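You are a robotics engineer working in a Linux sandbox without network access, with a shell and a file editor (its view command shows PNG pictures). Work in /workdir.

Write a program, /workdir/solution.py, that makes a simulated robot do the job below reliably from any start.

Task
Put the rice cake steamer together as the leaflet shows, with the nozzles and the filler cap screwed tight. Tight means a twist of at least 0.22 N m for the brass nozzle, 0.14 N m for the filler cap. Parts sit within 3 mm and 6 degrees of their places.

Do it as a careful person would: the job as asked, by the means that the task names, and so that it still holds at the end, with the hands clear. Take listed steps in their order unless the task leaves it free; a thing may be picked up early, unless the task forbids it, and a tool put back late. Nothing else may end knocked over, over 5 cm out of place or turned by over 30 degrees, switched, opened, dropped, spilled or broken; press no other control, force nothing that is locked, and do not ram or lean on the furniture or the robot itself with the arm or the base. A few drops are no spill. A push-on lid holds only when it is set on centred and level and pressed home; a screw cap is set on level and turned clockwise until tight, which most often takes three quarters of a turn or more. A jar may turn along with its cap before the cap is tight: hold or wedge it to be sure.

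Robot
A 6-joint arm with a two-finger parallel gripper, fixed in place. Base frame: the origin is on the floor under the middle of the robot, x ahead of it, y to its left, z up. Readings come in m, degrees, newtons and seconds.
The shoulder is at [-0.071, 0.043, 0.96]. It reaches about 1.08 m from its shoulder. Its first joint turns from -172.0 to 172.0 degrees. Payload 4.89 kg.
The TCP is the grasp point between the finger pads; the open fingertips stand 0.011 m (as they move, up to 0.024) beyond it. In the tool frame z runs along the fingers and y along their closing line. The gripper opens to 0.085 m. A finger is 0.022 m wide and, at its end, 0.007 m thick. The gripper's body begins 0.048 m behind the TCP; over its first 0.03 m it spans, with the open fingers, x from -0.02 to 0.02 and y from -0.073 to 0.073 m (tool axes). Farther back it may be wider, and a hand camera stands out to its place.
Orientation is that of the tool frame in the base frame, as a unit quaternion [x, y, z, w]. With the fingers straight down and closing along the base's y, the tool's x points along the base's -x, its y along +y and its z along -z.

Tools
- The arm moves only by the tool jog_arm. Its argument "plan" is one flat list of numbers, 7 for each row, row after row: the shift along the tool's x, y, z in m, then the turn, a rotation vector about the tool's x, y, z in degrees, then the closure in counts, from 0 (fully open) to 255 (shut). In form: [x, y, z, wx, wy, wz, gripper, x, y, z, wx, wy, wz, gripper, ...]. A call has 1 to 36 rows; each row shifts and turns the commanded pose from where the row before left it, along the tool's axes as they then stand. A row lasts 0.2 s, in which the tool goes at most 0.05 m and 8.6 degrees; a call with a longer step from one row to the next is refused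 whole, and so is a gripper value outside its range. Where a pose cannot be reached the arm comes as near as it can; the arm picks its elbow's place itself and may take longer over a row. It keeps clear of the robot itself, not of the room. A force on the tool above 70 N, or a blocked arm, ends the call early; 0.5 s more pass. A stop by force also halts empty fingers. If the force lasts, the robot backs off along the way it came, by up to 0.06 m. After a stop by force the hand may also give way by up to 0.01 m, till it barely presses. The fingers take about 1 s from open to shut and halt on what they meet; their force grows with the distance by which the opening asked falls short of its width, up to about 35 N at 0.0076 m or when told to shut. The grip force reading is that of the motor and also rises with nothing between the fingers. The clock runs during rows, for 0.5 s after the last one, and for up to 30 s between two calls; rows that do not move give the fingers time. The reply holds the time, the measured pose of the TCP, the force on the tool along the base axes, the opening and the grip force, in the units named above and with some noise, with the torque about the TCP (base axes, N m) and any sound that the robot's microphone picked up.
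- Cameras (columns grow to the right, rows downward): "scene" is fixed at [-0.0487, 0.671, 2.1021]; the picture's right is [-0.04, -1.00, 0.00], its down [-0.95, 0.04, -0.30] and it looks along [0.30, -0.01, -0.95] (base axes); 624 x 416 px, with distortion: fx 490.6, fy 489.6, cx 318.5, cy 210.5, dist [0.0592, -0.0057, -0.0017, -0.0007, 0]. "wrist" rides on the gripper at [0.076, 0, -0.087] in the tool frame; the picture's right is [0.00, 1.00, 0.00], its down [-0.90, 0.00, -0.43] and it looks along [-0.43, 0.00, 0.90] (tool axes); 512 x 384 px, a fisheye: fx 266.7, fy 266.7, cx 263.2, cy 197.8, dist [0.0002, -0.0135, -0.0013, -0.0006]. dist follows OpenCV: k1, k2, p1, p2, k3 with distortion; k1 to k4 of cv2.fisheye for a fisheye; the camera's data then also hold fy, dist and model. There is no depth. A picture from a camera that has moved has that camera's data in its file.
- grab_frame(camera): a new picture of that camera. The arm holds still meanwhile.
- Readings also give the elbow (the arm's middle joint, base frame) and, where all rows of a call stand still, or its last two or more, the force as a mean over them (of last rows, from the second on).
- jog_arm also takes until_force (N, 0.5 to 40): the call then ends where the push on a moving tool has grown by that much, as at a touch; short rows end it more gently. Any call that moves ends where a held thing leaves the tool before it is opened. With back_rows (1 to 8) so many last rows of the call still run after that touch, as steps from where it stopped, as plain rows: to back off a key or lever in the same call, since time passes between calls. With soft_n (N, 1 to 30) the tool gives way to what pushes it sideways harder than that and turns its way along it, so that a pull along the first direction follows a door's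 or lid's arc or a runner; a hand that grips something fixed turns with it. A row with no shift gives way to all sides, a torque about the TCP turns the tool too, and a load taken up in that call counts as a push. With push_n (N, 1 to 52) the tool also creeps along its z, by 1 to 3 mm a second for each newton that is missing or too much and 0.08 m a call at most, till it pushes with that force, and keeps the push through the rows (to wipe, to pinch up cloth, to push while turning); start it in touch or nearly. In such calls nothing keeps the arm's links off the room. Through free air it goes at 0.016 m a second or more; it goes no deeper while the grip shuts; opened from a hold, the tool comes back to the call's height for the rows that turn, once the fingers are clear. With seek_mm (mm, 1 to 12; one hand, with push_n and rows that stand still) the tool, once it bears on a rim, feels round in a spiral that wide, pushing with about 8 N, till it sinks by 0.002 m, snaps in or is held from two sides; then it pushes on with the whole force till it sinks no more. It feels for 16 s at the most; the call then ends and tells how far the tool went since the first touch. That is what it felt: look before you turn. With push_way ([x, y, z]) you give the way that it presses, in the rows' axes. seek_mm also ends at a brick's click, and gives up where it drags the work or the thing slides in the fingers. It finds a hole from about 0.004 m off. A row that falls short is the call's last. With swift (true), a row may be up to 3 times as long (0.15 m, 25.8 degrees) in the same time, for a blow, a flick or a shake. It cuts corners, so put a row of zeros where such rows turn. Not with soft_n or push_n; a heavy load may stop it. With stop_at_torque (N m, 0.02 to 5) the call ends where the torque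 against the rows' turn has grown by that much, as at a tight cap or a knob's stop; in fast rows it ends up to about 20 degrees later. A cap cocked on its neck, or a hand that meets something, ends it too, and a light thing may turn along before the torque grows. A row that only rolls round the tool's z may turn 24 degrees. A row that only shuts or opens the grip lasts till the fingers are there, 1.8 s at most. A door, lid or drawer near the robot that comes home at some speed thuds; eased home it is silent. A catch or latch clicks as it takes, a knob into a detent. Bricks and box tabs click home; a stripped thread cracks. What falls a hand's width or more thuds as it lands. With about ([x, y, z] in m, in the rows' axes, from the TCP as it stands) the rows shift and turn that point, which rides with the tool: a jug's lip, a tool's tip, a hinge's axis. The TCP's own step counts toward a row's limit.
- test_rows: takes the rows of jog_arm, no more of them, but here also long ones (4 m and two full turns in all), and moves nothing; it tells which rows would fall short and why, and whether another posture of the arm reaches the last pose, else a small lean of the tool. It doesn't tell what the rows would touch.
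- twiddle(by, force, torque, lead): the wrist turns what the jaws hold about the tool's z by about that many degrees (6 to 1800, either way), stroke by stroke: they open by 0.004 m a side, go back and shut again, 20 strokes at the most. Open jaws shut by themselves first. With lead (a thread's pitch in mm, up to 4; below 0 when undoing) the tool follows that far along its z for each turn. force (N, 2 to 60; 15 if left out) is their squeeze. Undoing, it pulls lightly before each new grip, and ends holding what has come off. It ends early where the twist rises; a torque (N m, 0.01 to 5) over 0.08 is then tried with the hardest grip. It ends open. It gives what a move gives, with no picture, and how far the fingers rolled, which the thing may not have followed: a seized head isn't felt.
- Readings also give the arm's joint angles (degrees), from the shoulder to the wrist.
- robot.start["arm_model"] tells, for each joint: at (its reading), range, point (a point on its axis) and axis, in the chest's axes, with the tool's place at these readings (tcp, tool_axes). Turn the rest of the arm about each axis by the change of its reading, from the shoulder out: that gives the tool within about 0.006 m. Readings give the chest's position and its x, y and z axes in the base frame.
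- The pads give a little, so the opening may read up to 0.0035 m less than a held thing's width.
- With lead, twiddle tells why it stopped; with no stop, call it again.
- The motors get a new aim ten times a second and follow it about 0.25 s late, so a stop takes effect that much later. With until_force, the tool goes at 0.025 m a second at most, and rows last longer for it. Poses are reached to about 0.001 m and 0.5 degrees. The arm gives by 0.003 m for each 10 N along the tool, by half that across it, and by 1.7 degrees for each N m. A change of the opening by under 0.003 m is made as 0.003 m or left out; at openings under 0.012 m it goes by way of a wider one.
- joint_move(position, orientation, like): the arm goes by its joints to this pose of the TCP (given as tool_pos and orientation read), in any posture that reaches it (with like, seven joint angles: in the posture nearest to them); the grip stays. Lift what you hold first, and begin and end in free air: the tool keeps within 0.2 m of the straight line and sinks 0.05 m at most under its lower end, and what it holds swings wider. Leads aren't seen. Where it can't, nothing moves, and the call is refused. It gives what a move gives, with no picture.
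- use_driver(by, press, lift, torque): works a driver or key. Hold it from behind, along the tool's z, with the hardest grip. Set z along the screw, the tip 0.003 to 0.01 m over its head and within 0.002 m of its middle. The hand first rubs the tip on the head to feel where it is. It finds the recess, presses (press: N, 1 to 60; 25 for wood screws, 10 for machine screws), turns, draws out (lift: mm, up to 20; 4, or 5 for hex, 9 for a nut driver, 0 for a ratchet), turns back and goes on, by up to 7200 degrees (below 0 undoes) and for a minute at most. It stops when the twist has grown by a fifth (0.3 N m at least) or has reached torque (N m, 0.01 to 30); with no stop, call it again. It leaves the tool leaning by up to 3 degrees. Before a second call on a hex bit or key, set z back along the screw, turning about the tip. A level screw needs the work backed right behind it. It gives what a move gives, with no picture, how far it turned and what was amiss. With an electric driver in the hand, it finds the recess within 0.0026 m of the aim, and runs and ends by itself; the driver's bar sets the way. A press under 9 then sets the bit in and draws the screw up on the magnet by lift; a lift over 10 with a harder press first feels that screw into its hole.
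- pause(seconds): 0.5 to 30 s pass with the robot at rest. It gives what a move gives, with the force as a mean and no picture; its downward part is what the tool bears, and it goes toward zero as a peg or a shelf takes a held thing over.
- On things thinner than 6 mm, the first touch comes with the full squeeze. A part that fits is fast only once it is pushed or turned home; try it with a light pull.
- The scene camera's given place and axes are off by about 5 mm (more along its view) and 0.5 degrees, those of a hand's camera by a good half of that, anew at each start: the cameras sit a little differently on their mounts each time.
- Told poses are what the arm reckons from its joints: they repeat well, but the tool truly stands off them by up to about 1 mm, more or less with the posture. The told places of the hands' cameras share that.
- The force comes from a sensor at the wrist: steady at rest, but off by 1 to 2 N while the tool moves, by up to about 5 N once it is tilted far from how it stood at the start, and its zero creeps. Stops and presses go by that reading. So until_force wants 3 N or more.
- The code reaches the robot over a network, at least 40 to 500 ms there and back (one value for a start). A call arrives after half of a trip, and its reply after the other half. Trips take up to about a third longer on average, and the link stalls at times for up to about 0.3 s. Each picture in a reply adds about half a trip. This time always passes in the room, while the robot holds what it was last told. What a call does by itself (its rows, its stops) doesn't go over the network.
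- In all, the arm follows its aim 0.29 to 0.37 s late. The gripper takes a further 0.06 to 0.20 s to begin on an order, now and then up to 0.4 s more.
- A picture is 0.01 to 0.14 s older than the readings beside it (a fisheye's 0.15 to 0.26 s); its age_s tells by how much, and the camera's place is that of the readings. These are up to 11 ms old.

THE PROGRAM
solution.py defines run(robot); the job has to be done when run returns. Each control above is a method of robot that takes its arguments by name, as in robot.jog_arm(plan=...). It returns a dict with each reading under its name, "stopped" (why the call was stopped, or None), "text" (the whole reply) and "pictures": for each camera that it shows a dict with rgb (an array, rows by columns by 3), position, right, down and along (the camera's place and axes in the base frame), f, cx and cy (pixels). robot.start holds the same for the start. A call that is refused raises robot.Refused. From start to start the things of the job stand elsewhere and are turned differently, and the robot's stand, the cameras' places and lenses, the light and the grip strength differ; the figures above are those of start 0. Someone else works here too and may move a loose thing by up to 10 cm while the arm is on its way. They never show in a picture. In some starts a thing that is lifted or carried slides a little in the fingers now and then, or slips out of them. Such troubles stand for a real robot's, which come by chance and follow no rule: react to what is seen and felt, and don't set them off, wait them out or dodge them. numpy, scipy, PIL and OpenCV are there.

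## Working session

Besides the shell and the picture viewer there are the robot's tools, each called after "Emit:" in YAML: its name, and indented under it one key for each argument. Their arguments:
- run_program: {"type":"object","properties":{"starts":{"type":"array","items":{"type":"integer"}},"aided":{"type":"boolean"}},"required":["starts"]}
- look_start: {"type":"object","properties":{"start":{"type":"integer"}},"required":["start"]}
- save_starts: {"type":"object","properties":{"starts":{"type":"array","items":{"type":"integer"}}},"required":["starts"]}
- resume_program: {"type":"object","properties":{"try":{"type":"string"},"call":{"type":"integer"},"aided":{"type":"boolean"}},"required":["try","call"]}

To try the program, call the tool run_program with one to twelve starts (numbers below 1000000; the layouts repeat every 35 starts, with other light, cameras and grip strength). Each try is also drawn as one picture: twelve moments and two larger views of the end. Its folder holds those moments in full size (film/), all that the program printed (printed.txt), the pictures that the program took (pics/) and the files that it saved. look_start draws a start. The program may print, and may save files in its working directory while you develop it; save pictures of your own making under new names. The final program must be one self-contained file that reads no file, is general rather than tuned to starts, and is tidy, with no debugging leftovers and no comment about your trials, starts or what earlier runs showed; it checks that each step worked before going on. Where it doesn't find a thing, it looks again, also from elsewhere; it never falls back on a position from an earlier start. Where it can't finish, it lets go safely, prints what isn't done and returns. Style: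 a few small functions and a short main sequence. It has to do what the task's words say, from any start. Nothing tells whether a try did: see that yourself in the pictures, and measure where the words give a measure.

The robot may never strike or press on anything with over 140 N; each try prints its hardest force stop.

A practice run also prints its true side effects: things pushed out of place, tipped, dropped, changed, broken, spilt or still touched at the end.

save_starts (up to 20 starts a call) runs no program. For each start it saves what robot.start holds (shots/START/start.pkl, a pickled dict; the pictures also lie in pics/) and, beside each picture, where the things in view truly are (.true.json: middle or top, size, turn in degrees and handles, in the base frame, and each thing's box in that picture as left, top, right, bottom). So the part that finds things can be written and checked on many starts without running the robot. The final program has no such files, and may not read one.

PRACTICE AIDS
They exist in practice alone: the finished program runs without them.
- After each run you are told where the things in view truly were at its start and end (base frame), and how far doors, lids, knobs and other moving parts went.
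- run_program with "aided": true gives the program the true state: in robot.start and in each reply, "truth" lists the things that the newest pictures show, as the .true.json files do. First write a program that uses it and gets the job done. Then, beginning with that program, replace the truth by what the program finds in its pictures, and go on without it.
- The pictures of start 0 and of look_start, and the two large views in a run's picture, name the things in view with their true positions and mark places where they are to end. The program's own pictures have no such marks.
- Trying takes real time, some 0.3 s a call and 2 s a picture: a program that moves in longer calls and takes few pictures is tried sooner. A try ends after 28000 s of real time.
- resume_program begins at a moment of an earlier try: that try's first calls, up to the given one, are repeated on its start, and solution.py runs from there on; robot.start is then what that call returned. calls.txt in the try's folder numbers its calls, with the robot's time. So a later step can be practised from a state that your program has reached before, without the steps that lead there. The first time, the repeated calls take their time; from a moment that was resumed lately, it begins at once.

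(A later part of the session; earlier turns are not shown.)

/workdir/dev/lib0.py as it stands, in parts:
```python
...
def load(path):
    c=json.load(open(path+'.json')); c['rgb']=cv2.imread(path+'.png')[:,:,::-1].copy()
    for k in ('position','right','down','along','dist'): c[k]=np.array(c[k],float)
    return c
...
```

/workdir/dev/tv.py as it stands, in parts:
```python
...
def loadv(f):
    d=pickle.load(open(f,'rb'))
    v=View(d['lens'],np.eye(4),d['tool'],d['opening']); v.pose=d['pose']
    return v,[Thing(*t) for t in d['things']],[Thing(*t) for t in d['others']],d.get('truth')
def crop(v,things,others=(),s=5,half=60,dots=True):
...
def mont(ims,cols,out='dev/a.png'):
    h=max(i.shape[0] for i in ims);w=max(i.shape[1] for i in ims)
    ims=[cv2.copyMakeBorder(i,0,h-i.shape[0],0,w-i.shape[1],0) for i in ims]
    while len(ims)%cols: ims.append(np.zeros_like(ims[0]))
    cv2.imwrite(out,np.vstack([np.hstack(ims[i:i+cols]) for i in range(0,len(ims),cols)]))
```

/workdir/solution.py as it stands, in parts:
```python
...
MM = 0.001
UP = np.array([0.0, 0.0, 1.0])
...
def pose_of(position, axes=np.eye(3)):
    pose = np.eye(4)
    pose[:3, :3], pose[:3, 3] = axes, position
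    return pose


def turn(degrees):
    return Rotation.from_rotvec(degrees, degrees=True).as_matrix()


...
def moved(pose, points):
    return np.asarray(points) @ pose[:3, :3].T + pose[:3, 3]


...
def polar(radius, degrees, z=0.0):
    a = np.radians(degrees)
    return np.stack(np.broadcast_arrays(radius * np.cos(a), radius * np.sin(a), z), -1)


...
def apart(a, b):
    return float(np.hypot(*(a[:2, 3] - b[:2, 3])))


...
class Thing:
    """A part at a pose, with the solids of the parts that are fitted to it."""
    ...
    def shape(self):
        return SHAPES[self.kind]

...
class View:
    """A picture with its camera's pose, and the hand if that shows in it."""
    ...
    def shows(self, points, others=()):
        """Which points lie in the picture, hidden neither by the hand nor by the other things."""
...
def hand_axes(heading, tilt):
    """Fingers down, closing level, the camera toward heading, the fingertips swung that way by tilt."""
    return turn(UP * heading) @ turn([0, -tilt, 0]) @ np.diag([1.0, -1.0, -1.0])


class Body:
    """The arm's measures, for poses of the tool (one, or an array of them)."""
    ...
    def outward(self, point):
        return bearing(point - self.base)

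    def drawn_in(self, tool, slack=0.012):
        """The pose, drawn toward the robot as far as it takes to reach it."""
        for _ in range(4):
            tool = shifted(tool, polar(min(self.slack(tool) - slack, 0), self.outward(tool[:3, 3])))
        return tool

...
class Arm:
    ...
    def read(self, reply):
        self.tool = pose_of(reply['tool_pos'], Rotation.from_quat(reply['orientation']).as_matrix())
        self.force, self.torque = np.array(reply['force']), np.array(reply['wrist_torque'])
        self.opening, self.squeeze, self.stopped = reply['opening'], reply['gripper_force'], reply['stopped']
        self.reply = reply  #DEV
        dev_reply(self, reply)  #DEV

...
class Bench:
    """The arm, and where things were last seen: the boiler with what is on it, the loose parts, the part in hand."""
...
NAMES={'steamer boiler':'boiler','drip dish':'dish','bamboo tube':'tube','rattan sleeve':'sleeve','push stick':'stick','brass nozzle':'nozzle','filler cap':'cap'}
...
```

View /workdir/start0/pics/000_scene.png

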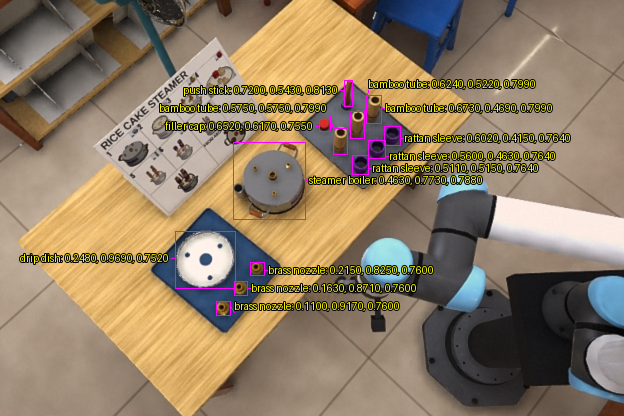

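```bash
cd /workdir; cat runs/011_start0/printed.txt | cut -c1-170 | sed -n '150,260p'
```

```text
   open 0.010 t=880.5 p=[463.  772.1 860.2] F=[-0.7  0.2 -0.7] T=[-0.03 -0.11  0.01] w=40.8 sq=0
   stroke 0.020 t=918.0 p=[462.3 771.7 857.5] F=[-0.4  0.4 -0.7] T=[-0.07  0.04  0.02] w=32.0 sq=35
   open 0.020 t=921.1 p=[462.6 772.  858.5] F=[-0.3  0.3 -0.7] T=[-0.03 -0.05  0.02] w=40.8 sq=0
   t=943.0 stopped in row 36: the torque grew by the amount asked; the commanded pose is now the measured one
   stroke -0.081 t=943.0 p=[462.5 771.  857.1] F=[-0.7  0.3 -1.3] T=[-0.06 -0.05 -0.08] w=31.2 sq=35
   nudge 0.130 t=944.3 p=[462.4 771.  857.1] F=[-0.4  0.3 -1. ] T=[-0.05 -0.04  0.13] w=31.2 sq=35
   nudge 0.099 t=945.6 p=[462.4 771.  857.1] F=[-1.   0.3 -1.9] T=[-0.04 -0.14  0.1 ] w=31.2 sq=35
   nudge 0.169 t=946.9 p=[462.4 771.  857.1] F=[-0.7  0.4 -1.1] T=[-0.04 -0.1   0.17] w=31.2 sq=34
   nudge 0.160 t=948.2 p=[462.4 771.  857.1] F=[-0.3  0.7 -1. ] T=[-0.08 -0.04  0.16] w=31.2 sq=35
   nudge 0.180 t=949.5 p=[462.5 771.1 857.1] F=[-0.4  0.1 -0.7] T=[-0.03 -0.07  0.18] w=31.2 sq=35
   nudge 0.219 t=950.8 p=[462.4 771.1 857.1] F=[-0.9  0.  -0.8] T=[-0.01 -0.12  0.22] w=31.2 sq=35
   open 0.019 t=953.0 p=[462.5 771.1 857.1] F=[-1.   0.  -0.4] T=[-0.02 -0.14  0.02] w=41.6 sq=0
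   check cap q 1.00 moved [0.3 0.5 1.3] turn [-0.2  0.  -0. ] lean 0.2 err [ 0.   0.2 -2.2] tilt 0 [v37]
== saved cap done call 389 t=955 real=5250 cpu=25
plan tube (673,469) cost 5.0 tilt -16 pick slack 215 roll -24 place slack 45 roll -20
   pick tube q 0.96 moved [ 0.3  0.7 -0. ] turn [0. 0. 0.] lean 0.0 err [ 0.   0.8 -0.6] tilt 0 [v38]
   shut t=973.2 p=[671.  467.3 848.7] F=[-0.9  0.6  1.3] T=[-0.04 -0.11 -0.05] w=32.8 sq=35
   held tube q 0.92 moved [ 0.9  0.6 -0.3] turn [ 0.1 -0.1 -0. ] lean 0.1 err [ 0.1  0.9 -0.2] tilt 0 [v39]
   held tube q 0.95 moved [ 0.  -0.3  0.1] turn [-0.1  0.  -0. ] lean 0.2 err [ 0.   0.8 -0.7] tilt 0 [v40]
   boiler boiler q 0.94 moved [-0.   0.1 -0.2] turn [ 0.   0.  -0.1] lean 0.0  [v41]
   held tube q 0.98 moved [ 0.3 -0.6 -0.1] turn [-0.2 -0.  -0. ] lean 0.0 err [ 0.2  0.7 -0.9] tilt 0 [v42]
   off [ 0.3 -0.4 -0.4] [-0.  0.  0.]
   t=990.8 stopped in row 16: the force on the tool changed by as much as was asked; the commanded pose now lies on the row's line, as far along as the tool got
   down, short by 0.2 t=990.8 p=[485.3 816.3 938. ] F=[-0.8  0.8 -1.7] T=[-0.03 -0.14 -0.04] w=32.8 sq=35
   check tube q 0.96 moved [ 0.2  0.5 -0.7] turn [ 0.  -0.1  0. ] lean 0.1 err [ 0.9  0.5 -1.4] tilt 0 [v43]
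== saved tube done call 414 t=996 real=5446 cpu=27
plan tube (574,575) cost 0.1 tilt 0 pick slack 145 roll -32 place slack 51 roll -33
   pick tube q 0.97 moved [1.1 0.  0. ] turn [0. 0. 0.] lean 0.0 err [ 0.   0.  -0.6] tilt 0 [v44]
   shut t=1011.5 p=[574.8 575.  846.5] F=[-0.6  0.6 -0.6] T=[-0.08 -0.11  0.04] w=33.9 sq=34
   held tube q 0.98 moved [-0.3 -0.1  0.2] turn [ 0.2 -0.  -0. ] lean 0.2 err [-0.4 -0.2  0.1] tilt 0 [v45]
   held tube q 0.93 moved [ 0.1 -0.1  0.2] turn [0.1 0.2 0. ] lean 0.6 err [-0.  -0.3  0.3] tilt 0 [v46]
   boiler boiler q 0.88 moved [ 0.2  0.1 -0.1] turn [0.  0.  0.1] lean 0.0  [v47]
   held tube q 0.91 moved [ 0.  -0.3 -0.4] turn [-0.1  0.  -0. ] lean 0.1 err [-0.1  0.1 -0.1] tilt 0 [v48]
   off [ 0.4  0.2 -0.6] [-0.   0.1  0.1]
   t=1029.6 stopped in row 15: the force on the tool changed by as much as was asked; the commanded pose now lies on the row's line, as far along as the tool got
   down, short by 0.5 t=1029.6 p=[492.6 727.9 935.8] F=[-1.   0.5 -0.4] T=[-0.03 -0.15  0.04] w=33.9 sq=35
   check tube q 0.94 moved [0.2 0.7 0.4] turn [0.4 0.1 0. ] lean 0.4 err [-0.1  0.2 -0.4] tilt 0 [v49]
== saved tube done call 439 t=1034 real=5626 cpu=29
plan tube (623,522) cost 0.0 tilt 0 pick slack 148 roll -37 place slack 52 roll -37
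   pick tube q 0.97 moved [ 0.6  0.1 -0. ] turn [0. 0. 0.] lean 0.0 err [ 0.   0.1 -0.6] tilt 0 [v50]
   shut t=1050.1 p=[623.6 522.1 846.7] F=[-0.6  0.6 -0.6] T=[-0.1  -0.07  0.04] w=32.8 sq=34
   held tube q 0.97 moved [0.1 0.5 0.1] turn [ 0.3 -0.1 -0. ] lean 0.3 err [-0.3  0.4 -0.1] tilt 0 [v51]
   held tube q 0.93 moved [ 0.3 -0.2  0.4] turn [-0.1  0.1  0. ] lean 0.1 err [ 0.1  0.2 -0.5] tilt 0 [v52]
   boiler boiler q 0.87 moved [ 0.6 -0.1  0. ] turn [0.  0.  0.2] lean 0.0  [v53]
   held tube q 0.88 moved [-0.4 -0.5 -0.4] turn [-0.1  0.   0. ] lean 0.1 err [-0.4  0.  -0.3] tilt 0 [v54]
   off [ 0.1 -0.3  0.1] [-0.   0.1 -0.1]
   t=1071.9 stopped in row 15: the force on the tool changed by as much as was asked; the commanded pose now lies on the row's line, as far along as the tool got
   down, short by 0.5 t=1071.9 p=[409.1 768.2 935.9] F=[-0.7  0.8 -0.1] T=[-0.11 -0.11  0.05] w=32.8 sq=34
   check tube q 0.96 moved [-0.3  1.4 -0.4] turn [0.2 0.2 0. ] lean 0.3 err [ 0.5  0.5 -1.3] tilt 0 [v55]
== saved tube done call 464 t=1076 real=5815 cpu=32
plan sleeve (510,515) cost 6.5 tilt -16 pick slack 303 roll -46 place slack 51 roll -20
   pick sleeve q 0.85 moved [0.8 0.2 0.1] turn [0. 0. 0.] lean 0.0 err [ 0.3  0.4 -0.5] tilt 0 [v56]
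   shut t=1093.0 p=[510.5 512.9 785.5] F=[-0.7  0.7 -1.3] T=[-0.04 -0.1  -0.02] w=44.0 sq=34
   held sleeve q 0.78 moved [0.1 0.3 0.2] turn [0.4 0.  0. ] lean 0.4 err [ 0.3  0.4 -0.5] tilt 0 [v57]
   held sleeve q 0.75 moved [ 0.1  0.8 -1.9] turn [-0.9  0.4  0. ] lean 0.8 err [ 1.1  1.3 -2.1] tilt 0 [v58]
   boiler boiler q 0.84 moved [-0.4  0.5 -0.5] turn [ 0.   0.  -0.2] lean 0.0  [v59]
   held sleeve q 0.71 moved [-0.2 -0.5  0.7] turn [-0.   0.1  0. ] lean 0.2 err [ 0.4  0.7 -1.4] tilt 1 [v60]
   off [0.3 0.3 0.2] [ 0.2  0.1 -0.3]
   t=1114.8 stopped in row 30: the force on the tool changed by as much as was asked; the commanded pose now lies on the row's line, as far along as the tool got
   down, short by 0.4 t=1114.8 p=[486.  816.7 914.9] F=[-0.8  1.5 -0.6] T=[-0.14 -0.11 -0.04] w=44.0 sq=34
   check sleeve q 0.85 moved [ 0.2 -1.6  1.9] turn [ 0.2 -0.   0. ] lean 0.2 err [ 0.3 -0.2  0.6] tilt 0 [v61]
== saved sleeve done call 488 t=1120 real=5990 cpu=34
plan sleeve (602,414) cost 1.7 tilt 0 pick slack 244 roll -64 place slack 57 roll -63
   pick sleeve q 0.89 moved [0.7 0.3 0.1] turn [0. 0. 0.] lean 0.0 err [ 0.7 -0.5 -0.5] tilt 0 [v62]
   shut t=1138.0 p=[602.2 415.1 782.8] F=[-0.9  0.5 -0.7] T=[-0.08 -0.14  0.04] w=43.5 sq=34
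   held sleeve q 0.74 moved [ 0.1 -0.1  0.6] turn [0.5 0.1 0. ] lean 0.5 err [-0.   0.2 -0.5] tilt 0 [v63]
   held sleeve q 0.72 moved [ 0.   0.  -0.4] turn [0.2 0.3 0. ] lean 0.0 err [ 0.8 -0.5 -0.3] tilt 1 [v64]
   boiler boiler q 0.83 moved [ 0.4 -0.1  0.1] turn [ 0.   0.  -0.1] lean 0.0  [v65]
   held sleeve q 0.71 moved [-0.2 -0.1  0.4] turn [-0.4 -0.  -0. ] lean 0.3 err [-0.   0.3  0.2] tilt 1 [v66]
   off [-0.4  0.4 -0. ] [-0.3 -0.   0. ]
   t=1160.1 stopped in row 27: the force on the tool changed by as much as was asked; the commanded pose now lies on the row's line, as far along as the tool got
   down, short by 1.2 t=1160.1 p=[492.8 727.9 911.7] F=[-0.3  0.3 -0.2] T=[-0.05 -0.06  0.05] w=43.5 sq=34
   check sleeve q 0.81 moved [ 0.9 -0.1  2.3] turn [ 0.1  0.1 -0. ] lean 0.1 err [ 1.  -0.1  1.1] tilt 0 [v67]
== saved sleeve done call 512 t=1165 real=6130 cpu=36
plan sleeve (560,462) cost 1.3 tilt 0 pick slack 246 roll -59 place slack 58 roll -57
   pick sleeve q 0.84 moved [0.8 0.1 0.1] turn [0. 0. 0.] lean 0.0 err [ 0.5 -0.5 -0.5] tilt 0 [v68]
   shut t=1181.6 p=[560.3 462.4 781.8] F=[-0.2  1.1 -0.2] T=[-0.16 -0.03  0.05] w=43.2 sq=35
   held sleeve q 0.73 moved [0.4 0.3 0.7] turn [0.8 0.3 0. ] lean 0.8 err [ 0.7 -0.7  0.7] tilt 0 [v69]
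   held sleeve q 0.72 moved [-0.1 -0.1 -0.5] turn [0.2 0.1 0. ] lean 0.5 err [ 0.  -0.2 -0.5] tilt 1 [v70]
   boiler boiler q 0.83 moved [ 0.1  0.1 -0.4] turn [0.  0.  0.1] lean 0.0  [v71]
   held sleeve q 0.75 moved [-0.1 -0.  -0. ] turn [ 0.  -0.1  0. ] lean 0.5 err [ 0.2 -0.7  0.2] tilt 1 [v72]
   off [-0.3  0.4 -0.1] [0.3 0.  0.1]
   t=1206.1 stopped in row 28: the force on the tool changed by as much as was asked; the commanded pose now lies on the row's line, as far along as the tool got
   down, short by 1.8 t=1206.1 p=[409.2 769.2 911.4] F=[-0.4  1.  -0.4] T=[-0.12 -0.08  0.03] w=43.2 sq=34
   check sleeve q 0.80 moved [ 0.6 -0.5  3.7] turn [ 0.3  0.1 -0. ] lean 0.3 err [ 0.2 -1.7  2.1] tilt 0 [v73]
== saved sleeve done call 538 t=1211 real=6360 cpu=39
plan stick (721,544) cost 12.2 tilt -28 pick slack 147 roll -53 place slack 46 roll 36
   pick stick q 0.82 moved [-0.4 -0.2 -0.2] turn [0. 0. 0.] lean 0.0 err [ 0.3  0.6 -0.8] tilt 0 [v74]
   shut t=1229.5 p=[718.2 538.7 875.7] F=[-0.6  1.2 -1.2] T=[-0.07 -0.1  -0.07] w=14.1 sq=35
   held stick q 0.95 moved [-0.2  3.   1.3] turn [0.3 0.  0. ] lean 0.3 err [0.9 2.1 0.9] tilt 0 [v75]
   held stick q 0.97 moved [-0.  1. -0.] turn [0.  0.1 0. ] lean 0.3 err [2.8 1.  0.5] tilt 0 [v76]
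   boiler boiler q 0.76 moved [ 0.9 -0.5  0.5] turn [0. 0. 0.] lean 0.0  [v77]
   held stick q 0.89 moved [-0.9 -1.1 -0.4] turn [-0.4  0.8 -0. ] lean 1.1 err [3.3 0.7 0.5] tilt 0 [v78]
   off [-0.5  0.1  0.6] [ 0.1  0.  -0.2]
   t=1250.9 stopped in row 20: the force on the tool changed by as much as was asked; the commanded pose now lies on the row's line, as far along as the tool got
   down, short by 9.1 t=1250.9 p=[432.2 868.  889.5] F=[-0.7  1.1 -0.1] T=[-0.08 -0.35 -0.14] w=13.6 sq=35
   held stick q 0.92 moved [-2.   0.1 -0.6] turn [-0.4  1.4  0.1] lean 1.5 err [ 2.9  0.8 -0.8] tilt 1 [v79]
   off [ 0.3  0.3 -0.2] [ 0.   0.1 -0.1]
   t=1264.4 stopped in row 20: the force on the tool changed by as much as was asked; the commanded pose now lies on the row's line, as far along as the tool got
   down, short by 8.9 t=1264.4 p=[431.1 866.8 889.7] F=[-2.1  2.  -0.5] T=[-0.14 -0.39 -0.21] w=13.6 sq=35
   held stick q 0.99 moved [-1.1 -0.2 -0.4] turn [-0.4  1.2  0. ] lean 1.3 err [ 3.5  1.1 -1.4] tilt 2 [v80]
   off [ 0.4 -0.2 -0.2] [0.2 0.  0. ]
   t=1275.7 stopped in row 20: the force on the tool changed by as much as was asked; the commanded pose now lies on the row's line, as far along as the tool got
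   down, short by 8.5 t=1275.7 p=[430.4 866.4 889.5] F=[-1.7  2.5 -0.6] T=[-0.14 -0.38 -0.23] w=13.6 sq=35
Not done: the stick does not go on its seat
```

```bash
cd /workdir; for s in 1 2 3 4; do echo "--- $s"; grep -v "loose" runs/012_start$s/printed.txt | cut -c1-160 | head -60; done | head -190
```

```text
--- 1
scene [0.4499 0.8017 0.74  ] 0.19847601652145386
boiler [0.4631 0.795  0.74  ] 0.8058806657791138
calibration [-0.86 -0.41 -1.93  0.    0.   -0.12 -1.51 -1.54 -2.17 -0.11  0.42  0.14] [0.4623 0.7946 0.7381] 0.95461505651474
== saved surveyed call 24 t=66 real=184 cpu=22
plan cap (669,641) cost 6.0 tilt 4 pick slack 56 roll -152 place slack 42 roll -158
    pick cap q 1.00 moved [-0.  -0.2 -0. ] turn [0. 0. 0.] lean 0.0 err [-0.9 -0.3 -1.9] tilt 0 [v7]
   shut t=78.3 p=[668.2 640.7 772.8] F=[-0.1  0.4  0.6] T=[-0.06  0.    0.  ] w=32.0 sq=23
   0.96/0.98 held cap q 0.96 moved [-0.  -0.1  0.1] turn [ 0.1 -0.1  0. ] lean 0.1 err [-0.8 -0.7 -1.8] tilt 0 [v8]
    boiler boiler q 0.99 moved [ 0.3 -0.1  0.1] turn [0. 0. 0.] lean 0.0  [v9]
   1.00/1.00 held cap q 1.00 moved [0.2 0.1 0. ] turn [ 0.1 -0.2  0. ] lean 0.3 err [-1.2 -0.8 -1.5] tilt 0 [v10]
   off [ 0.1 -0.5 -0.9] [ 0.2 -0.2  0. ]
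   t=89.8 stopped in row 11: the force on the tool changed by as much as was asked; the commanded pose now lies on the row's line, as far along as the tool got
   down, short by 0.8 t=89.8 p=[461.7 793.8 856.6] F=[0.  0.4 0.6] T=[-0.03  0.04 -0.02] w=32.0 sq=22
== saved set call 35 t=90 real=264 cpu=23
   first turn t=91.8 p=[461.6 794.9 856.5] F=[0.7 0.7 2.3] T=[0.   0.01 0.03] w=32.0 sq=22
   stroke 324 tilt 0.0 height 0.005804115454200565
      truth [([0.462, 0.796, 0.788], 42.0, 0), ([0.463, 0.795, 0.839], -65.0, 0)]
   stroke 324 0.029 t=103.0 p=[462.9 794.2 854.6] F=[-2.3 -2.8  0.3] T=[-0.08 -0.06  0.03] w=31.2 sq=22
      truth [([0.462, 0.796, 0.788], 42.0, 0), ([0.463, 0.795, 0.837], -30.0, 0)]
   stroke 324 0.010 t=112.9 p=[462.9 794.5 853.3] F=[-0.5  0.4  0. ] T=[ 0.   -0.06  0.01] w=31.5 sq=23
      truth [([0.462, 0.796, 0.788], 42.0, 0), ([0.463, 0.795, 0.835], 6.0, 0)]
   stroke 324 0.020 t=122.4 p=[463.  794.7 851.7] F=[-0.4  0.5  0.1] T=[-0.05 -0.03  0.02] w=32.0 sq=23
      truth [([0.462, 0.796, 0.788], 42.0, 0), ([0.463, 0.795, 0.833], 42.0, 0)]
   t=129.9 stopped in row 5: the torque grew by the amount asked; the commanded pose is now the measured one
   stroke 63 -0.119 t=129.9 p=[463.2 794.5 852.1] F=[0. 1. 0.] T=[ 0.01  0.06 -0.12] w=31.5 sq=22
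      truth [([0.462, 0.797, 0.788], 41.0, 0), ([0.463, 0.795, 0.833], -10.0, 0)]
   nudge 0.180 t=135.4 p=[462.4 794.2 851.7] F=[-0.4  1.   0.2] T=[-0.07 -0.05  0.17] w=31.5 sq=22
   nudge 0.200 t=136.6 p=[462.4 794.3 851.6] F=[ 0.   0.9 -0.2] T=[-0.09  0.02  0.19] w=31.5 sq=23
   nudge 0.250 t=137.8 p=[462.3 794.3 851.6] F=[-0.6  0.4  0. ] T=[-0.05 -0.08  0.24] w=31.5 sq=23
    check cap q 0.99 moved [-0.3  0.  -0.8] turn [ 0. -0. -0.] lean 0.0 err [-0.7 -0.5 -2.6] tilt 0 [v11]
== saved cap done call 63 t=141 real=449 cpu=24
plan stick (736,568) cost 2.2 tilt 4 pick slack 44 roll -148 place slack 59 roll -141
    pick stick q 0.77 moved [ 0.5 -1.7 -0. ] turn [0. 0. 0.] lean 0.0 err [ 0.8 -0.1 -2. ] tilt 0 [v12]
   shut t=150.7 p=[743.2 574.4 873.8] F=[ 0.2  0.9 -0.1] T=[-0.13  0.03  0.01] w=14.0 sq=22
   0.86/0.87 held stick q 0.86 moved [-2.3 -1.4  0.3] turn [-0.6  1.  -0. ] lean 1.1 err [-0.7 -0.1 -1.3] tilt 0 [v13]
    boiler boiler q 0.95 moved [ 0.3  0.3 -0. ] turn [ 0.   0.  -1.5] lean 0.0  [v14]
   0.77/0.81 held stick q 0.77 moved [ 0.4  0.4 -0. ] turn [ 0.1 -0.2  0. ] lean 0.4 err [ 0.3 -0.6 -1.7] tilt 1 [v15]
   off [-0.4 -0.6 -0.5] [-0.1 -0.   0.3]
   t=167.0 stopped in row 24: the force on the tool changed by as much as was asked; the commanded pose now lies on the row's line, as far along as the tool got
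   down, short by -1.9 t=167.0 p=[369.  813.4 887.9] F=[0.4 0.9 1.4] T=[-0.1   0.06  0.02] w=14.0 sq=22
    check stick q 0.87 moved [ 0.4  0.1 -4.2] turn [0.1 0.2 0. ] lean 0.2 err [-0.2 -0.5 -4. ] tilt 0 [v16]
== saved stick done call 77 t=170 real=564 cpu=25
--- 2
scene [0.5627 0.5771 0.74  ] 0.11200836300849915
boiler [0.5627 0.57   0.74  ] 0.8664081692695618
calibration [ 1.79  4.67 -2.49  0.    0.    0.09 -1.37 -0.79  5.86 -0.76  0.76  0.21] [0.5645 0.5746 0.7375] 0.5893681645393372
== saved surveyed call 16 t=39 real=117 cpu=11
plan cap (771,458) cost 0.8 tilt 0 pick slack 80 roll 124 place slack 155 roll 102
    pick cap q 0.94 moved [-0.2 -3.   0.2] turn [0. 0. 0.] lean 0.0 err [-2.3  5.1  0.2] tilt 0 [v3]
   shut t=51.7 p=[770.8 454.7 773.8] F=[-0.3 -0.2  0.6] T=[ 0.02 -0.03  0.01] w=31.5 sq=41
   0.37/0.85 held cap q 0.85 moved [-1.7  0.   1.6] turn [0.1 0.2 0. ] lean 0.3 err [-4.   4.1  2. ] tilt 0 [v4]
    boiler boiler q 0.38 moved [-1.7  4.3 -0.1] turn [ 0.   0.  -0.6] lean 0.0  [v5]
   0.81/0.92 held cap q 0.92 moved [-0.9  0.5  1. ] turn [0.8 0.4 0. ] lean 0.8 err [-4.5  4.7  2.2] tilt 0 [v6]
   off [ 0.4 -0.2 -1. ] [-0.2  0.1 -0.2]
   t=61.5 stopped in row 4: the force on the tool changed by as much as was asked; the commanded pose now lies on the row's line, as far along as the tool got
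   down, short by 11.7 t=61.5 p=[565.6 569.3 865.8] F=[0.1 0.  0.8] T=[-0.01 -0.01  0.02] w=31.5 sq=40
== saved set call 27 t=62 real=185 cpu=12
   first turn t=63.5 p=[563.9 568.5 865.7] F=[-0.4  1.3  2.8] T=[0.01 0.02 0.01] w=31.5 sq=41
   stroke 324 tilt 8.537736562175269e-07 height 0.01675163429334925
      truth [([0.565, 0.578, 0.788], 36.0, 0)]
   stroke 324 0.020 t=84.9 p=[562.4 570.  867.6] F=[-0.2  0.3  0.2] T=[-0.03 -0.03  0.02] w=0.0 sq=33
      truth [([0.565, 0.578, 0.788], 36.0, 0)]
   stroke 324 -0.000 t=95.0 p=[562.5 569.9 865.9] F=[-0.5  0.   0.1] T=[ 0.   -0.08  0.  ] w=0.0 sq=23
      truth [([0.565, 0.578, 0.788], 36.0, 0)]
   stroke 324 0.020 t=105.2 p=[562.3 569.8 865. ] F=[-0.1  0.2  0. ] T=[-0.03 -0.03  0.02] w=0.0 sq=24
      truth [([0.565, 0.578, 0.788], 36.0, 0)]
   stroke 324 0.010 t=115.5 p=[562.4 570.  863.2] F=[-0.3  0.2  0. ] T=[-0.03 -0.06  0.01] w=0.0 sq=22
      truth [([0.565, 0.578, 0.788], 36.0, 0)]
   stroke 324 0.000 t=125.8 p=[562.7 570.1 861.9] F=[-0.1  0.1  0. ] T=[-0.01 -0.02  0.  ] w=0.0 sq=22
      truth [([0.565, 0.578, 0.788], 36.0, 0)]
   stroke 324 0.010 t=135.9 p=[562.6 570.1 859.8] F=[-0.3 -0.1  0. ] T=[ 0.01 -0.05  0.01] w=0.0 sq=24
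      truth [([0.565, 0.578, 0.788], 36.0, 0)]
Not done: the cap does not get tight
--- 3
scene [0.4034 0.6946 0.74  ] 0.15716198086738586
boiler [0.4028 0.7152 0.74  ] 0.804931104183197
calibration [-2.5  -0.66  0.27  0.    0.    0.25  1.46 -2.56  3.42 -0.25  0.15  0.12] [0.4003 0.7145 0.7403] 0.9408935308456421
== saved surveyed call 16 t=42 real=124 cpu=11
plan cap (615,588) cost 1.1 tilt 0 pick slack 117 roll 137 place slack 124 roll 104
    pick cap q 0.99 moved [ 0.4 -0.3 -0.1] turn [0. 0. 0.] lean 0.0 err [0.6 0.9 0.2] tilt 0 [v3]
   shut t=56.4 p=[616.2 587.4 774.4] F=[-0.2  0.   0.4] T=[ 0.   -0.03 -0.01] w=31.6 sq=33
   0.76/0.98 held cap q 0.98 moved [ 1.4 -0.5 -0.1] turn [0.3 0.1 0. ] lean 0.2 err [ 0.9  0.5 -0.6] tilt 0 [v4]
    boiler boiler q 0.95 moved [ 0.2 -0.1  0.1] turn [0. 0. 0.] lean 0.0  [v5]
   0.96/0.98 held cap q 0.96 moved [-0.3  0.3 -0.1] turn [0. 0. 0.] lean 0.3 err [1.1 0.8 0.3] tilt 0 [v6]
   off [-0.4  0.7 -0.3] [ 0.2 -0.2  0.1]
   t=72.4 stopped in row 11: the force on the tool changed by as much as was asked; the commanded pose now lies on the row's line, as far along as the tool got
   down, short by 0.6 t=72.4 p=[399.2 714.  858.4] F=[-0.2  0.   0.6] T=[ 0.   -0.03  0.  ] w=31.6 sq=33
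== saved set call 29 t=72 real=226 cpu=13
   first turn t=74.6 p=[399.1 714.1 858.1] F=[-1.8 -4.9  2. ] T=[-0.02  0.01  0.05] w=31.6 sq=33
   stroke 324 tilt 0.0 height 0.005624547988226647
      truth [([0.402, 0.713, 0.788], -89.0, 0), ([0.4, 0.713, 0.839], -35.0, 0)]
   stroke 324 0.018 t=97.5 p=[399.6 714.9 856.7] F=[-1.5  3.1 -0.2] T=[0.01 0.   0.02] w=31.6 sq=33
      truth [([0.402, 0.713, 0.788], -89.0, 0), ([0.4, 0.713, 0.837], 0.0, 0)]
   stroke 324 0.037 t=108.8 p=[399.5 714.8 855.2] F=[-2.6  3.7 -0.3] T=[-0.03 -0.11  0.04] w=31.6 sq=33
      truth [([0.402, 0.713, 0.788], -89.0, 0), ([0.4, 0.713, 0.835], 36.0, 0)]
   stroke 324 0.031 t=119.6 p=[399.5 714.6 853.4] F=[-3.1 -0.6  0. ] T=[ 0.05 -0.02  0.03] w=32.0 sq=32
      truth [([0.402, 0.713, 0.788], -89.0, 0), ([0.4, 0.713, 0.833], 72.0, 0)]
   t=127.9 stopped in row 5: the torque grew by the amount asked; the commanded pose is now the measured one
   stroke 58 -0.081 t=127.9 p=[399.9 714.2 853.5] F=[-0.2  1.2  0. ] T=[-0.07  0.01 -0.08] w=31.6 sq=32
      truth [([0.402, 0.714, 0.788], -92.0, 0), ([0.4, 0.714, 0.833], 24.0, 0)]
   nudge 0.089 t=134.3 p=[399.9 714.8 853.7] F=[-1.6  3.1 -0.4] T=[0.02 0.02 0.08] w=31.2 sq=32
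   nudge 0.169 t=135.8 p=[399.9 714.7 853.7] F=[-1.8  3.2  0. ] T=[ 0.01 -0.02  0.16] w=31.2 sq=32
   nudge 0.188 t=137.1 p=[399.9 714.6 853.7] F=[-1.9  3.3 -0.1] T=[-0.02 -0.05  0.18] w=31.2 sq=33
   nudge 0.209 t=138.5 p=[400.  714.6 853.6] F=[-1.2  3.3 -0.3] T=[-0.01  0.06  0.2 ] w=31.2 sq=33
    check cap q 1.00 moved [-0.8 -0.4 -0.7] turn [-0.  -0.1  0. ] lean 0.1 err [-0.4  0.  -0.3] tilt 0 [v7]
== saved cap done call 61 t=142 real=483 cpu=13
plan stick (686,518) cost 4.1 tilt 8 pick slack 126 roll -149 place slack 50 roll -147
    pick stick q 0.80 moved [ 1.2 -0.7 -0. ] turn [0. 0. 0.] lean 0.0 err [1.4 1.5 0.2] tilt 0 [v8]
   shut t=152.8 p=[690.5 522.9 874.7] F=[-0.2 -0.2  0.8] T=[-0.09 -0.05  0.  ] w=14.0 sq=33
   0.73/0.75 held stick q 0.73 moved [-1.  -0.6  0.1] turn [-0.3  0.4 -0. ] lean 0.4 err [0.2 1.1 0.7] tilt 0 [v9]
    boiler boiler q 0.92 moved [ 0.3 -0.5  0. ] turn [ 0.  0. -2.] lean 0.0  [v10]
   0.76/0.73 held stick q 0.76 moved [-0.3 -0.3  0.1] turn [-0.1  0.1 -0. ] lean 0.0 err [0.6 1.5 0.4] tilt 1 [v11]
   off [-0.1 -0.2 -0.6] [-0.1 -0.   0.3]
   t=171.4 stopped in row 23: the force on the tool changed by as much as was asked; the commanded pose now lies on the row's line, as far along as the tool got
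   down, short by -1.7 t=171.4 p=[483.7 778.4 889. ] F=[0.  0.1 0.8] T=[-0.01 -0.03  0.  ] w=14.0 sq=33
    check stick q 0.77 moved [ 0.8 -0.2 -2.7] turn [-0.1  0.2 -0. ] lean 0.2 err [ 1.2  0.8 -0.4] tilt 0 [v12]
== saved stick done call 76 t=174 real=605 cpu=14
--- 4
scene [0.4983 0.6388 0.74  ] 0.27255070209503174
boiler [0.5029 0.6365 0.74  ] 0.7986275553703308
calibration [ 0.33  4.86  0.53  0.    0.    0.13  0.61  3.37 -2.47 -0.26  0.38  0.05] [0.5033 0.6414 0.7405] 0.9422813653945923
== saved surveyed call 20 t=58 real=162 cpu=17
plan cap (758,521) cost 1.0 tilt 0 pick slack 54 roll 48 place slack 136 roll 52
    pick cap q 0.99 moved [-0.2  0.1 -0.1] turn [0. 0. 0.] lean 0.0 err [0.3 1.4 0.4] tilt 0 [v5]
   shut t=72.4 p=[758.8 520.3 774.6] F=[0.2 0.5 0.6] T=[-0.08 -0.02  0.  ] w=31.9 sq=33
   0.92/0.93 held cap q 0.92 moved [ 0.1  0.  -0.2] turn [ 0.  0. -0.] lean 0.1 err [-0.3  0.7  0.5] tilt 0 [v6]
    boiler boiler q 0.98 moved [-0.1 -0.3 -0.2] turn [0. 0. 0.] lean 0.0  [v7]
   0.82/0.91 held cap q 0.91 moved [ 0.6  0.4 -0.1] turn [ 0.1 -0.1  0. ] lean 0.1 err [ 0.6  0.8 -0.1] tilt 0 [v8]
   off [-0.3  0.6 -0.4] [ 0.1  0.1 -0.3]
   t=88.9 stopped in row 11: the force on the tool changed by as much as was asked; the commanded pose now lies on the row's line, as far along as the tool got
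   down, short by 0.7 t=88.9 p=[503.3 640.8 858.5] F=[0.4 0.  0.6] T=[-0.01  0.03  0.02] w=31.9 sq=33
== saved set call 33 t=89 real=254 cpu=18
   first turn t=91.2 p=[503.2 640.5 858.2] F=[-0.2 -0.2  2.9] T=[-0.03 -0.05  0.04] w=31.9 sq=33
   stroke 324 tilt 0.0 height 0.0056875910819739195
      truth [([0.505, 0.639, 0.788], -117.0, 0), ([0.503, 0.64, 0.839], -72.0, 0)]
   stroke 324 0.030 t=110.8 p=[503.5 641.4 856.4] F=[-0.2  0.4  0.2] T=[-0.02 -0.05  0.03] w=31.1 sq=32
      truth [([0.505, 0.639, 0.788], -117.0, 0), ([0.503, 0.64, 0.837], -37.0, 0)]
   stroke 324 0.020 t=121.3 p=[503.2 640.8 855.3] F=[ 0.1 -0.7  0.5] T=[ 0.05 -0.04  0.02] w=31.9 sq=32
      truth [([0.505, 0.639, 0.788], -117.0, 0), ([0.503, 0.64, 0.835], -1.0, 0)]
   stroke 324 -0.020 t=133.2 p=[503.  640.7 853.5] F=[ 0.7 -0.2  0.4] T=[ 0.03  0.   -0.02] w=31.9 sq=32
      truth [([0.505, 0.639, 0.788], -117.0, 0), ([0.503, 0.64, 0.833], 36.0, 0)]
   t=142.8 stopped in row 4: the torque grew by the amount asked; the commanded pose is now the measured one
   stroke 60 -0.161 t=142.8 p=[502.8 640.9 853.6] F=[-1.   1.   0.2] T=[ 0.01  0.01 -0.16] w=31.1 sq=33
      truth [([0.505, 0.639, 0.788], -117.0, 0), ([0.503, 0.64, 0.833], -19.0, 0)]
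   nudge 0.220 t=149.2 p=[503.8 641.1 853.9] F=[0.2 0.5 0.1] T=[-0.04 -0.01  0.23] w=31.6 sq=33
    check cap q 0.99 moved [-0.2  0.1 -0.4] turn [ 0.  -0.1  0. ] lean 0.1 err [-0.   1.1 -0.1] tilt 0 [v9]
== saved cap done call 60 t=153 real=465 cpu=18
plan stick (827,449) cost 2.6 tilt -4 pick slack 40 roll -29 place slack 67 roll -32
    pick stick q 0.74 moved [-0.7 -1.2 -0.1] turn [0. 0. 0.] lean 0.0 err [-0.6 -0.1  0.5] tilt 0 [v10]
   shut t=166.0 p=[828.6 450.1 875.7] F=[-0.1  0.1  0.4] T=[-0.01 -0.06  0.02] w=14.0 sq=33
   0.75/0.89 held stick q 0.89 moved [ 0.5  3.3 -0.2] turn [ 1.1 -0.3  0. ] lean 0.6 err [ 0.1  0.5 -0.2] tilt 0 [v11]
    boiler boiler q 0.96 moved [-0.3 -0.1 -0.1] turn [0. 0. 0.] lean 0.0  [v12]
   0.85/0.85 held stick q 0.85 moved [-0.  -0.3  0.1] turn [-0.2  0.  -0. ] lean 0.5 err [0.2 0.7 0.1] tilt 1 [v13]
   off [ 0.1  0.3 -0.5] [ 0.1  0.4 -0.1]
   t=183.5 stopped in row 23: the force on the tool changed by as much as was asked; the commanded pose now lies on the row's line, as far along as the tool got
   down, short by -2.0 t=183.5 p=[602.9 666.  889.6] F=[0.4 0.7 0.7] T=[-0.04 -0.02  0.03] w=14.0 sq=33
    check stick q 0.86 moved [-0.6 -0.  -5.4] turn [ 0.1 -0.1  0. ] lean 0.2 err [ 0.4  1.3 -3.1] tilt 0 [v14]
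== saved stick done call 74 t=186 real=589 cpu=20
```

```bash
cd /workdir; cat > dev/t3.py <<'E'
import sys,json,pickle
exec(open('solution.py').read())
class R: pass
for s in range(20):
    r=R(); r.start=pickle.load(open(f'shots/{s}/start.pkl','rb')); body=Body(r.start)
    T=json.load(open(f'shots/{s}/pics/000_scene.true.json'))['things']
    b=np.array([t['centre'] for t in T if 'boiler' in t['name']][0]); o=body.outward(b)
    out='%2d r=%.2f o=%.0f '%(s,np.hypot(*(b-body.base)[:2]),o)
    for ks in (('dish','nozzle'),('cap','tube','sleeve','stick')):
        P=np.array([turn(-UP*o)@(np.array(t['centre'])-b) for t in T if NAMES.get(t['name']) in ks])*1000
        out+='| n=%d x %4.0f..%4.0f y %4.0f..%4.0f '%(len(P),P[:,0].min(),P[:,0].max(),P[:,1].min(),P[:,1].max())
    print(out)
E
python3 dev/t3.py; ls runs/012_start2/pics | head -30; cat runs/012_start2/pics/$(ls runs/012_start2/pics | grep json | sed -n 4p) | head -c 900; tail -5 runs/012_start2/calls.txt | cut -c1-200
```

```text
 0 r=0.87 o=62 | n=4 x  -69..  74 y  244.. 380 | n=8 x -253.. -51 y -334..-162 
 1 r=0.89 o=63 | n=4 x  -69..  78 y  225.. 356 | n=8 x -250.. -46 y -349..-172 
 2 r=0.77 o=49 | n=4 x -128..  26 y  224.. 361 | n=8 x -163..  40 y -357..-200 
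 3 r=0.79 o=64 | n=4 x  -40.. 106 y  247.. 379 | n=8 x -254.. -22 y -342..-169 
 4 r=0.78 o=55 | n=4 x  -56..  85 y  205.. 342 | n=8 x -145..  47 y -378..-220 
 5 r=0.85 o=52 | n=4 x  -89..  56 y  233.. 372 | n=8 x -182..  35 y -353..-199 
 6 r=0.81 o=57 | n=4 x  -47..  92 y  229.. 368 | n=8 x -210.. -10 y -353..-185 
 7 r=0.87 o=47 | n=4 x -137..  -3 y  243.. 382 | n=8 x -174..  33 y -330..-185 
 8 r=0.73 o=58 | n=4 x  -87..  63 y  246.. 383 | n=8 x -199..  -4 y -343..-183 
 9 r=0.81 o=61 | n=4 x  -45.. 109 y  232.. 371 | n=8 x -184..   9 y -352..-193 
10 r=0.84 o=56 | n=4 x  -13.. 121 y  233.. 372 | n=8 x -136..  57 y -344..-186 
11 r=0.80 o=53 | n=4 x -145..   1 y  241.. 374 | n=8 x -202..  -7 y -349..-189 
12 r=0.83 o=54 | n=4 x  -55..  92 y  213.. 350 | n=8 x -146..  43 y -374..-219 
13 r=0.81 o=57 | n=4 x  -54.. 100 y  222.. 358 | n=8 x -196..  26 y -345..-188 
14 r=0.76 o=61 | n=4 x  -36.. 108 y  240.. 375 | n=8 x -175..   8 y -348..-183 
15 r=0.78 o=62 | n=4 x  -37.. 106 y  229.. 365 | n=8 x -232.. -35 y -339..-177 
16 r=0.91 o=56 | n=4 x -118..  22 y  235.. 372 | n=8 x -205.. -21 y -349..-197 
17 r=0.88 o=61 | n=4 x -118..  36 y  238.. 375 | n=8 x -289.. -59 y -348..-184 
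18 r=0.71 o=56 | n=4 x  -58..  81 y  197.. 335 | n=8 x -160..  33 y -384..-226 
19 r=0.77 o=58 | n=4 x  -60..  83 y  229.. 366 | n=8 x -227.. -25 y -363..-194 
000_scene.json
000_scene.png
000_wrist.json
000_wrist.png
002_wrist.json
002_wrist.png
005_wrist.json
005_wrist.png
007_wrist.json
007_wrist.png
010_wrist.json
010_wrist.png
013_wrist.json
013_wrist.png
015_wrist.json
015_wrist.png
018_wrist.json
018_wrist.png
021_wrist.json
021_wrist.png
024_wrist.json
024_wrist.png
030_wrist.json
030_wrist.png
033_wrist.json
033_wrist.png
039_wrist.json
039_wrist.png
050_wrist.json
050_wrist.png
{"position": [0.4811, 0.4791, 0.9768], "right": [-0.7485, 0.6631, 0.0015], "down": [0.467, 0.5256, 0.7112], "along": [0.4708, 0.533, -0.703], "f": 266.7, "cx": 263.2, "cy": 197.8, "fy": 266.7, "dist": [0.0002, -0.0135, -0.0013, -0.0006], "model": "fisheye", "age_s": 0.195}56 132.3 s jog_arm
57 135.9 s jog_arm
58 136.1 s grab_frame
59 140.8 s jog_arm
60 142.0 s jog_arm
```

```bash
cd /workdir; cat > dev/t4.py <<'E'
import sys,json,pickle,itertools
exec(open('solution.py').read())
class R: pass
CAM=pose_of((0.076,0,-0.087),np.array([[0,1,0],[-.9,0,-.43],[-.43,0,.9]]).T)
def fake(tool,lens,opening):
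    v=View.__new__(View); v.lens,v.tool,v.opening=lens,tool,opening; v.pose=tool@CAM; v.image=np.zeros((384,512,3)); return v
def world(s):
    r=R(); r.start=pickle.load(open(f'shots/{s}/start.pkl','rb')); bench=Bench(r)
    for t in json.load(open(f'shots/{s}/pics/000_scene.true.json'))['things']:
        k=NAMES.get(t['name'])
        if not k: continue
        p=pose_of([*t['centre'][:2],t['foot_top_z'][0]],turn(UP*t['yaw']*(k in('boiler','dish'))))
        if k=='boiler': bench.boiler=Thing(k,p@pose_of((0,-0.002,0)))
        else: bench.loose.append(Thing(k,p))
    return bench,r.start['pictures']['wrist']
if __name__=='__main__':
  W=[world(s) for s in range(20)]
  for side,off,ks in ((-1,(-.1,-.27,0),('cap','tube','sleeve','stick')),(1,(-.01,.3,0),('dish','nozzle'))):
    for roll,tilt,dist in itertools.product((0,90,-90,140,-140),(-10,5,15),(0.34,)):
        res=[];hs=[];sl=[]
        for bench,lens in W:
            body=bench.body; point=bench.boiler.foot+turn(UP*body.outward(bench.boiler.foot))@off+UP*0.03
            axes=hand_axes(body.outward(point)+180-roll,tilt)
            tool0=pose_of(point-axes@(0.076-0.18*dist,0,0.98*dist-0.087),axes); tool=body.drawn_in(tool0,0.025)
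            v=fake(tool,lens,0.085); hs.append(tool[2,3]); sl.append(apart(tool,tool0))
            res.append(min(v.shows(moved(t.pose,polar(t.shape.radius,np.arange(0,360,30),np.array([[0],[t.shape.height]])).reshape(-1,3)*MM)).mean() for t in bench.loose if t.kind in ks))
        print(side,roll,tilt,dist,'all seen in',sum(np.array(res)>0.95),'worst %.2f'%min(res),'h %.2f'%min(hs),'drawn %.2f'%max(sl))
E
python3 dev/t4.py
```

```text
-1 0 -10 0.34 all seen in 18 worst 0.54 h 1.02 drawn 0.00
-1 0 5 0.34 all seen in 20 worst 1.00 h 1.01 drawn 0.07
-1 0 15 0.34 all seen in 14 worst 0.50 h 1.00 drawn 0.15
-1 90 -10 0.34 all seen in 20 worst 1.00 h 1.02 drawn 0.01
-1 90 5 0.34 all seen in 20 worst 1.00 h 1.01 drawn 0.01
-1 90 15 0.34 all seen in 20 worst 1.00 h 1.00 drawn 0.01
-1 -90 -10 0.34 all seen in 20 worst 1.00 h 1.02 drawn 0.01
-1 -90 5 0.34 all seen in 20 worst 1.00 h 1.01 drawn 0.01
-1 -90 15 0.34 all seen in 20 worst 1.00 h 1.00 drawn 0.01
-1 140 -10 0.34 all seen in 16 worst 0.29 h 1.02 drawn 0.07
-1 140 5 0.34 all seen in 19 worst 0.75 h 1.01 drawn 0.00
-1 140 15 0.34 all seen in 20 worst 1.00 h 1.00 drawn 0.00
-1 -140 -10 0.34 all seen in 15 worst 0.46 h 1.02 drawn 0.07
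-1 -140 5 0.34 all seen in 14 worst 0.50 h 1.01 drawn 0.00
-1 -140 15 0.34 all seen in 9 worst 0.50 h 1.00 drawn 0.00
1 0 -10 0.34 all seen in 18 worst 0.67 h 1.02 drawn 0.02
1 0 5 0.34 all seen in 15 worst 0.83 h 1.01 drawn 0.16
1 0 15 0.34 all seen in 4 worst 0.50 h 1.00 drawn 0.25
1 90 -10 0.34 all seen in 20 worst 1.00 h 1.02 drawn 0.10
1 90 5 0.34 all seen in 20 worst 0.96 h 1.01 drawn 0.10
1 90 15 0.34 all seen in 17 worst 0.88 h 1.00 drawn 0.11
1 -90 -10 0.34 all seen in 18 worst 0.92 h 1.02 drawn 0.10
1 -90 5 0.34 all seen in 20 worst 1.00 h 1.01 drawn 0.10
1 -90 15 0.34 all seen in 20 worst 1.00 h 1.00 drawn 0.10
1 140 -10 0.34 all seen in 10 worst 0.46 h 1.02 drawn 0.16
1 140 5 0.34 all seen in 20 worst 1.00 h 1.01 drawn 0.06
1 140 15 0.34 all seen in 20 worst 1.00 h 1.00 drawn 0.00
1 -140 -10 0.34 all seen in 2 worst 0.25 h 1.02 drawn 0.16
1 -140 5 0.34 all seen in 8 worst 0.67 h 1.01 drawn 0.06
1 -140 15 0.34 all seen in 14 worst 0.79 h 1.00 drawn 0.00
```

```bash
cd /workdir; cat > dev/t5.py <<'E'
exec(open('dev/tv.py').read())
ims=[]
for f in sorted(glob.glob('runs/012_start*/v*pick_stick.pkl')+glob.glob('runs/011_start0/v*pick_stick.pkl')):
    v,T,O,tr=loadv(f); ims.append(crop(v,T,O,s=3,half=70))
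for f in sorted(glob.glob('runs/012_start*/v00[13]_loose.pkl'))[:6]:
    v,T,O,tr=loadv(f); S=[t for t in T if t.kind=='stick']
    if S and len(ims)<8: ims.append(crop(v,S,[],s=3,half=70))
mont(ims,4)
E
python3 dev/t5.py
```

```text
(no output)
```

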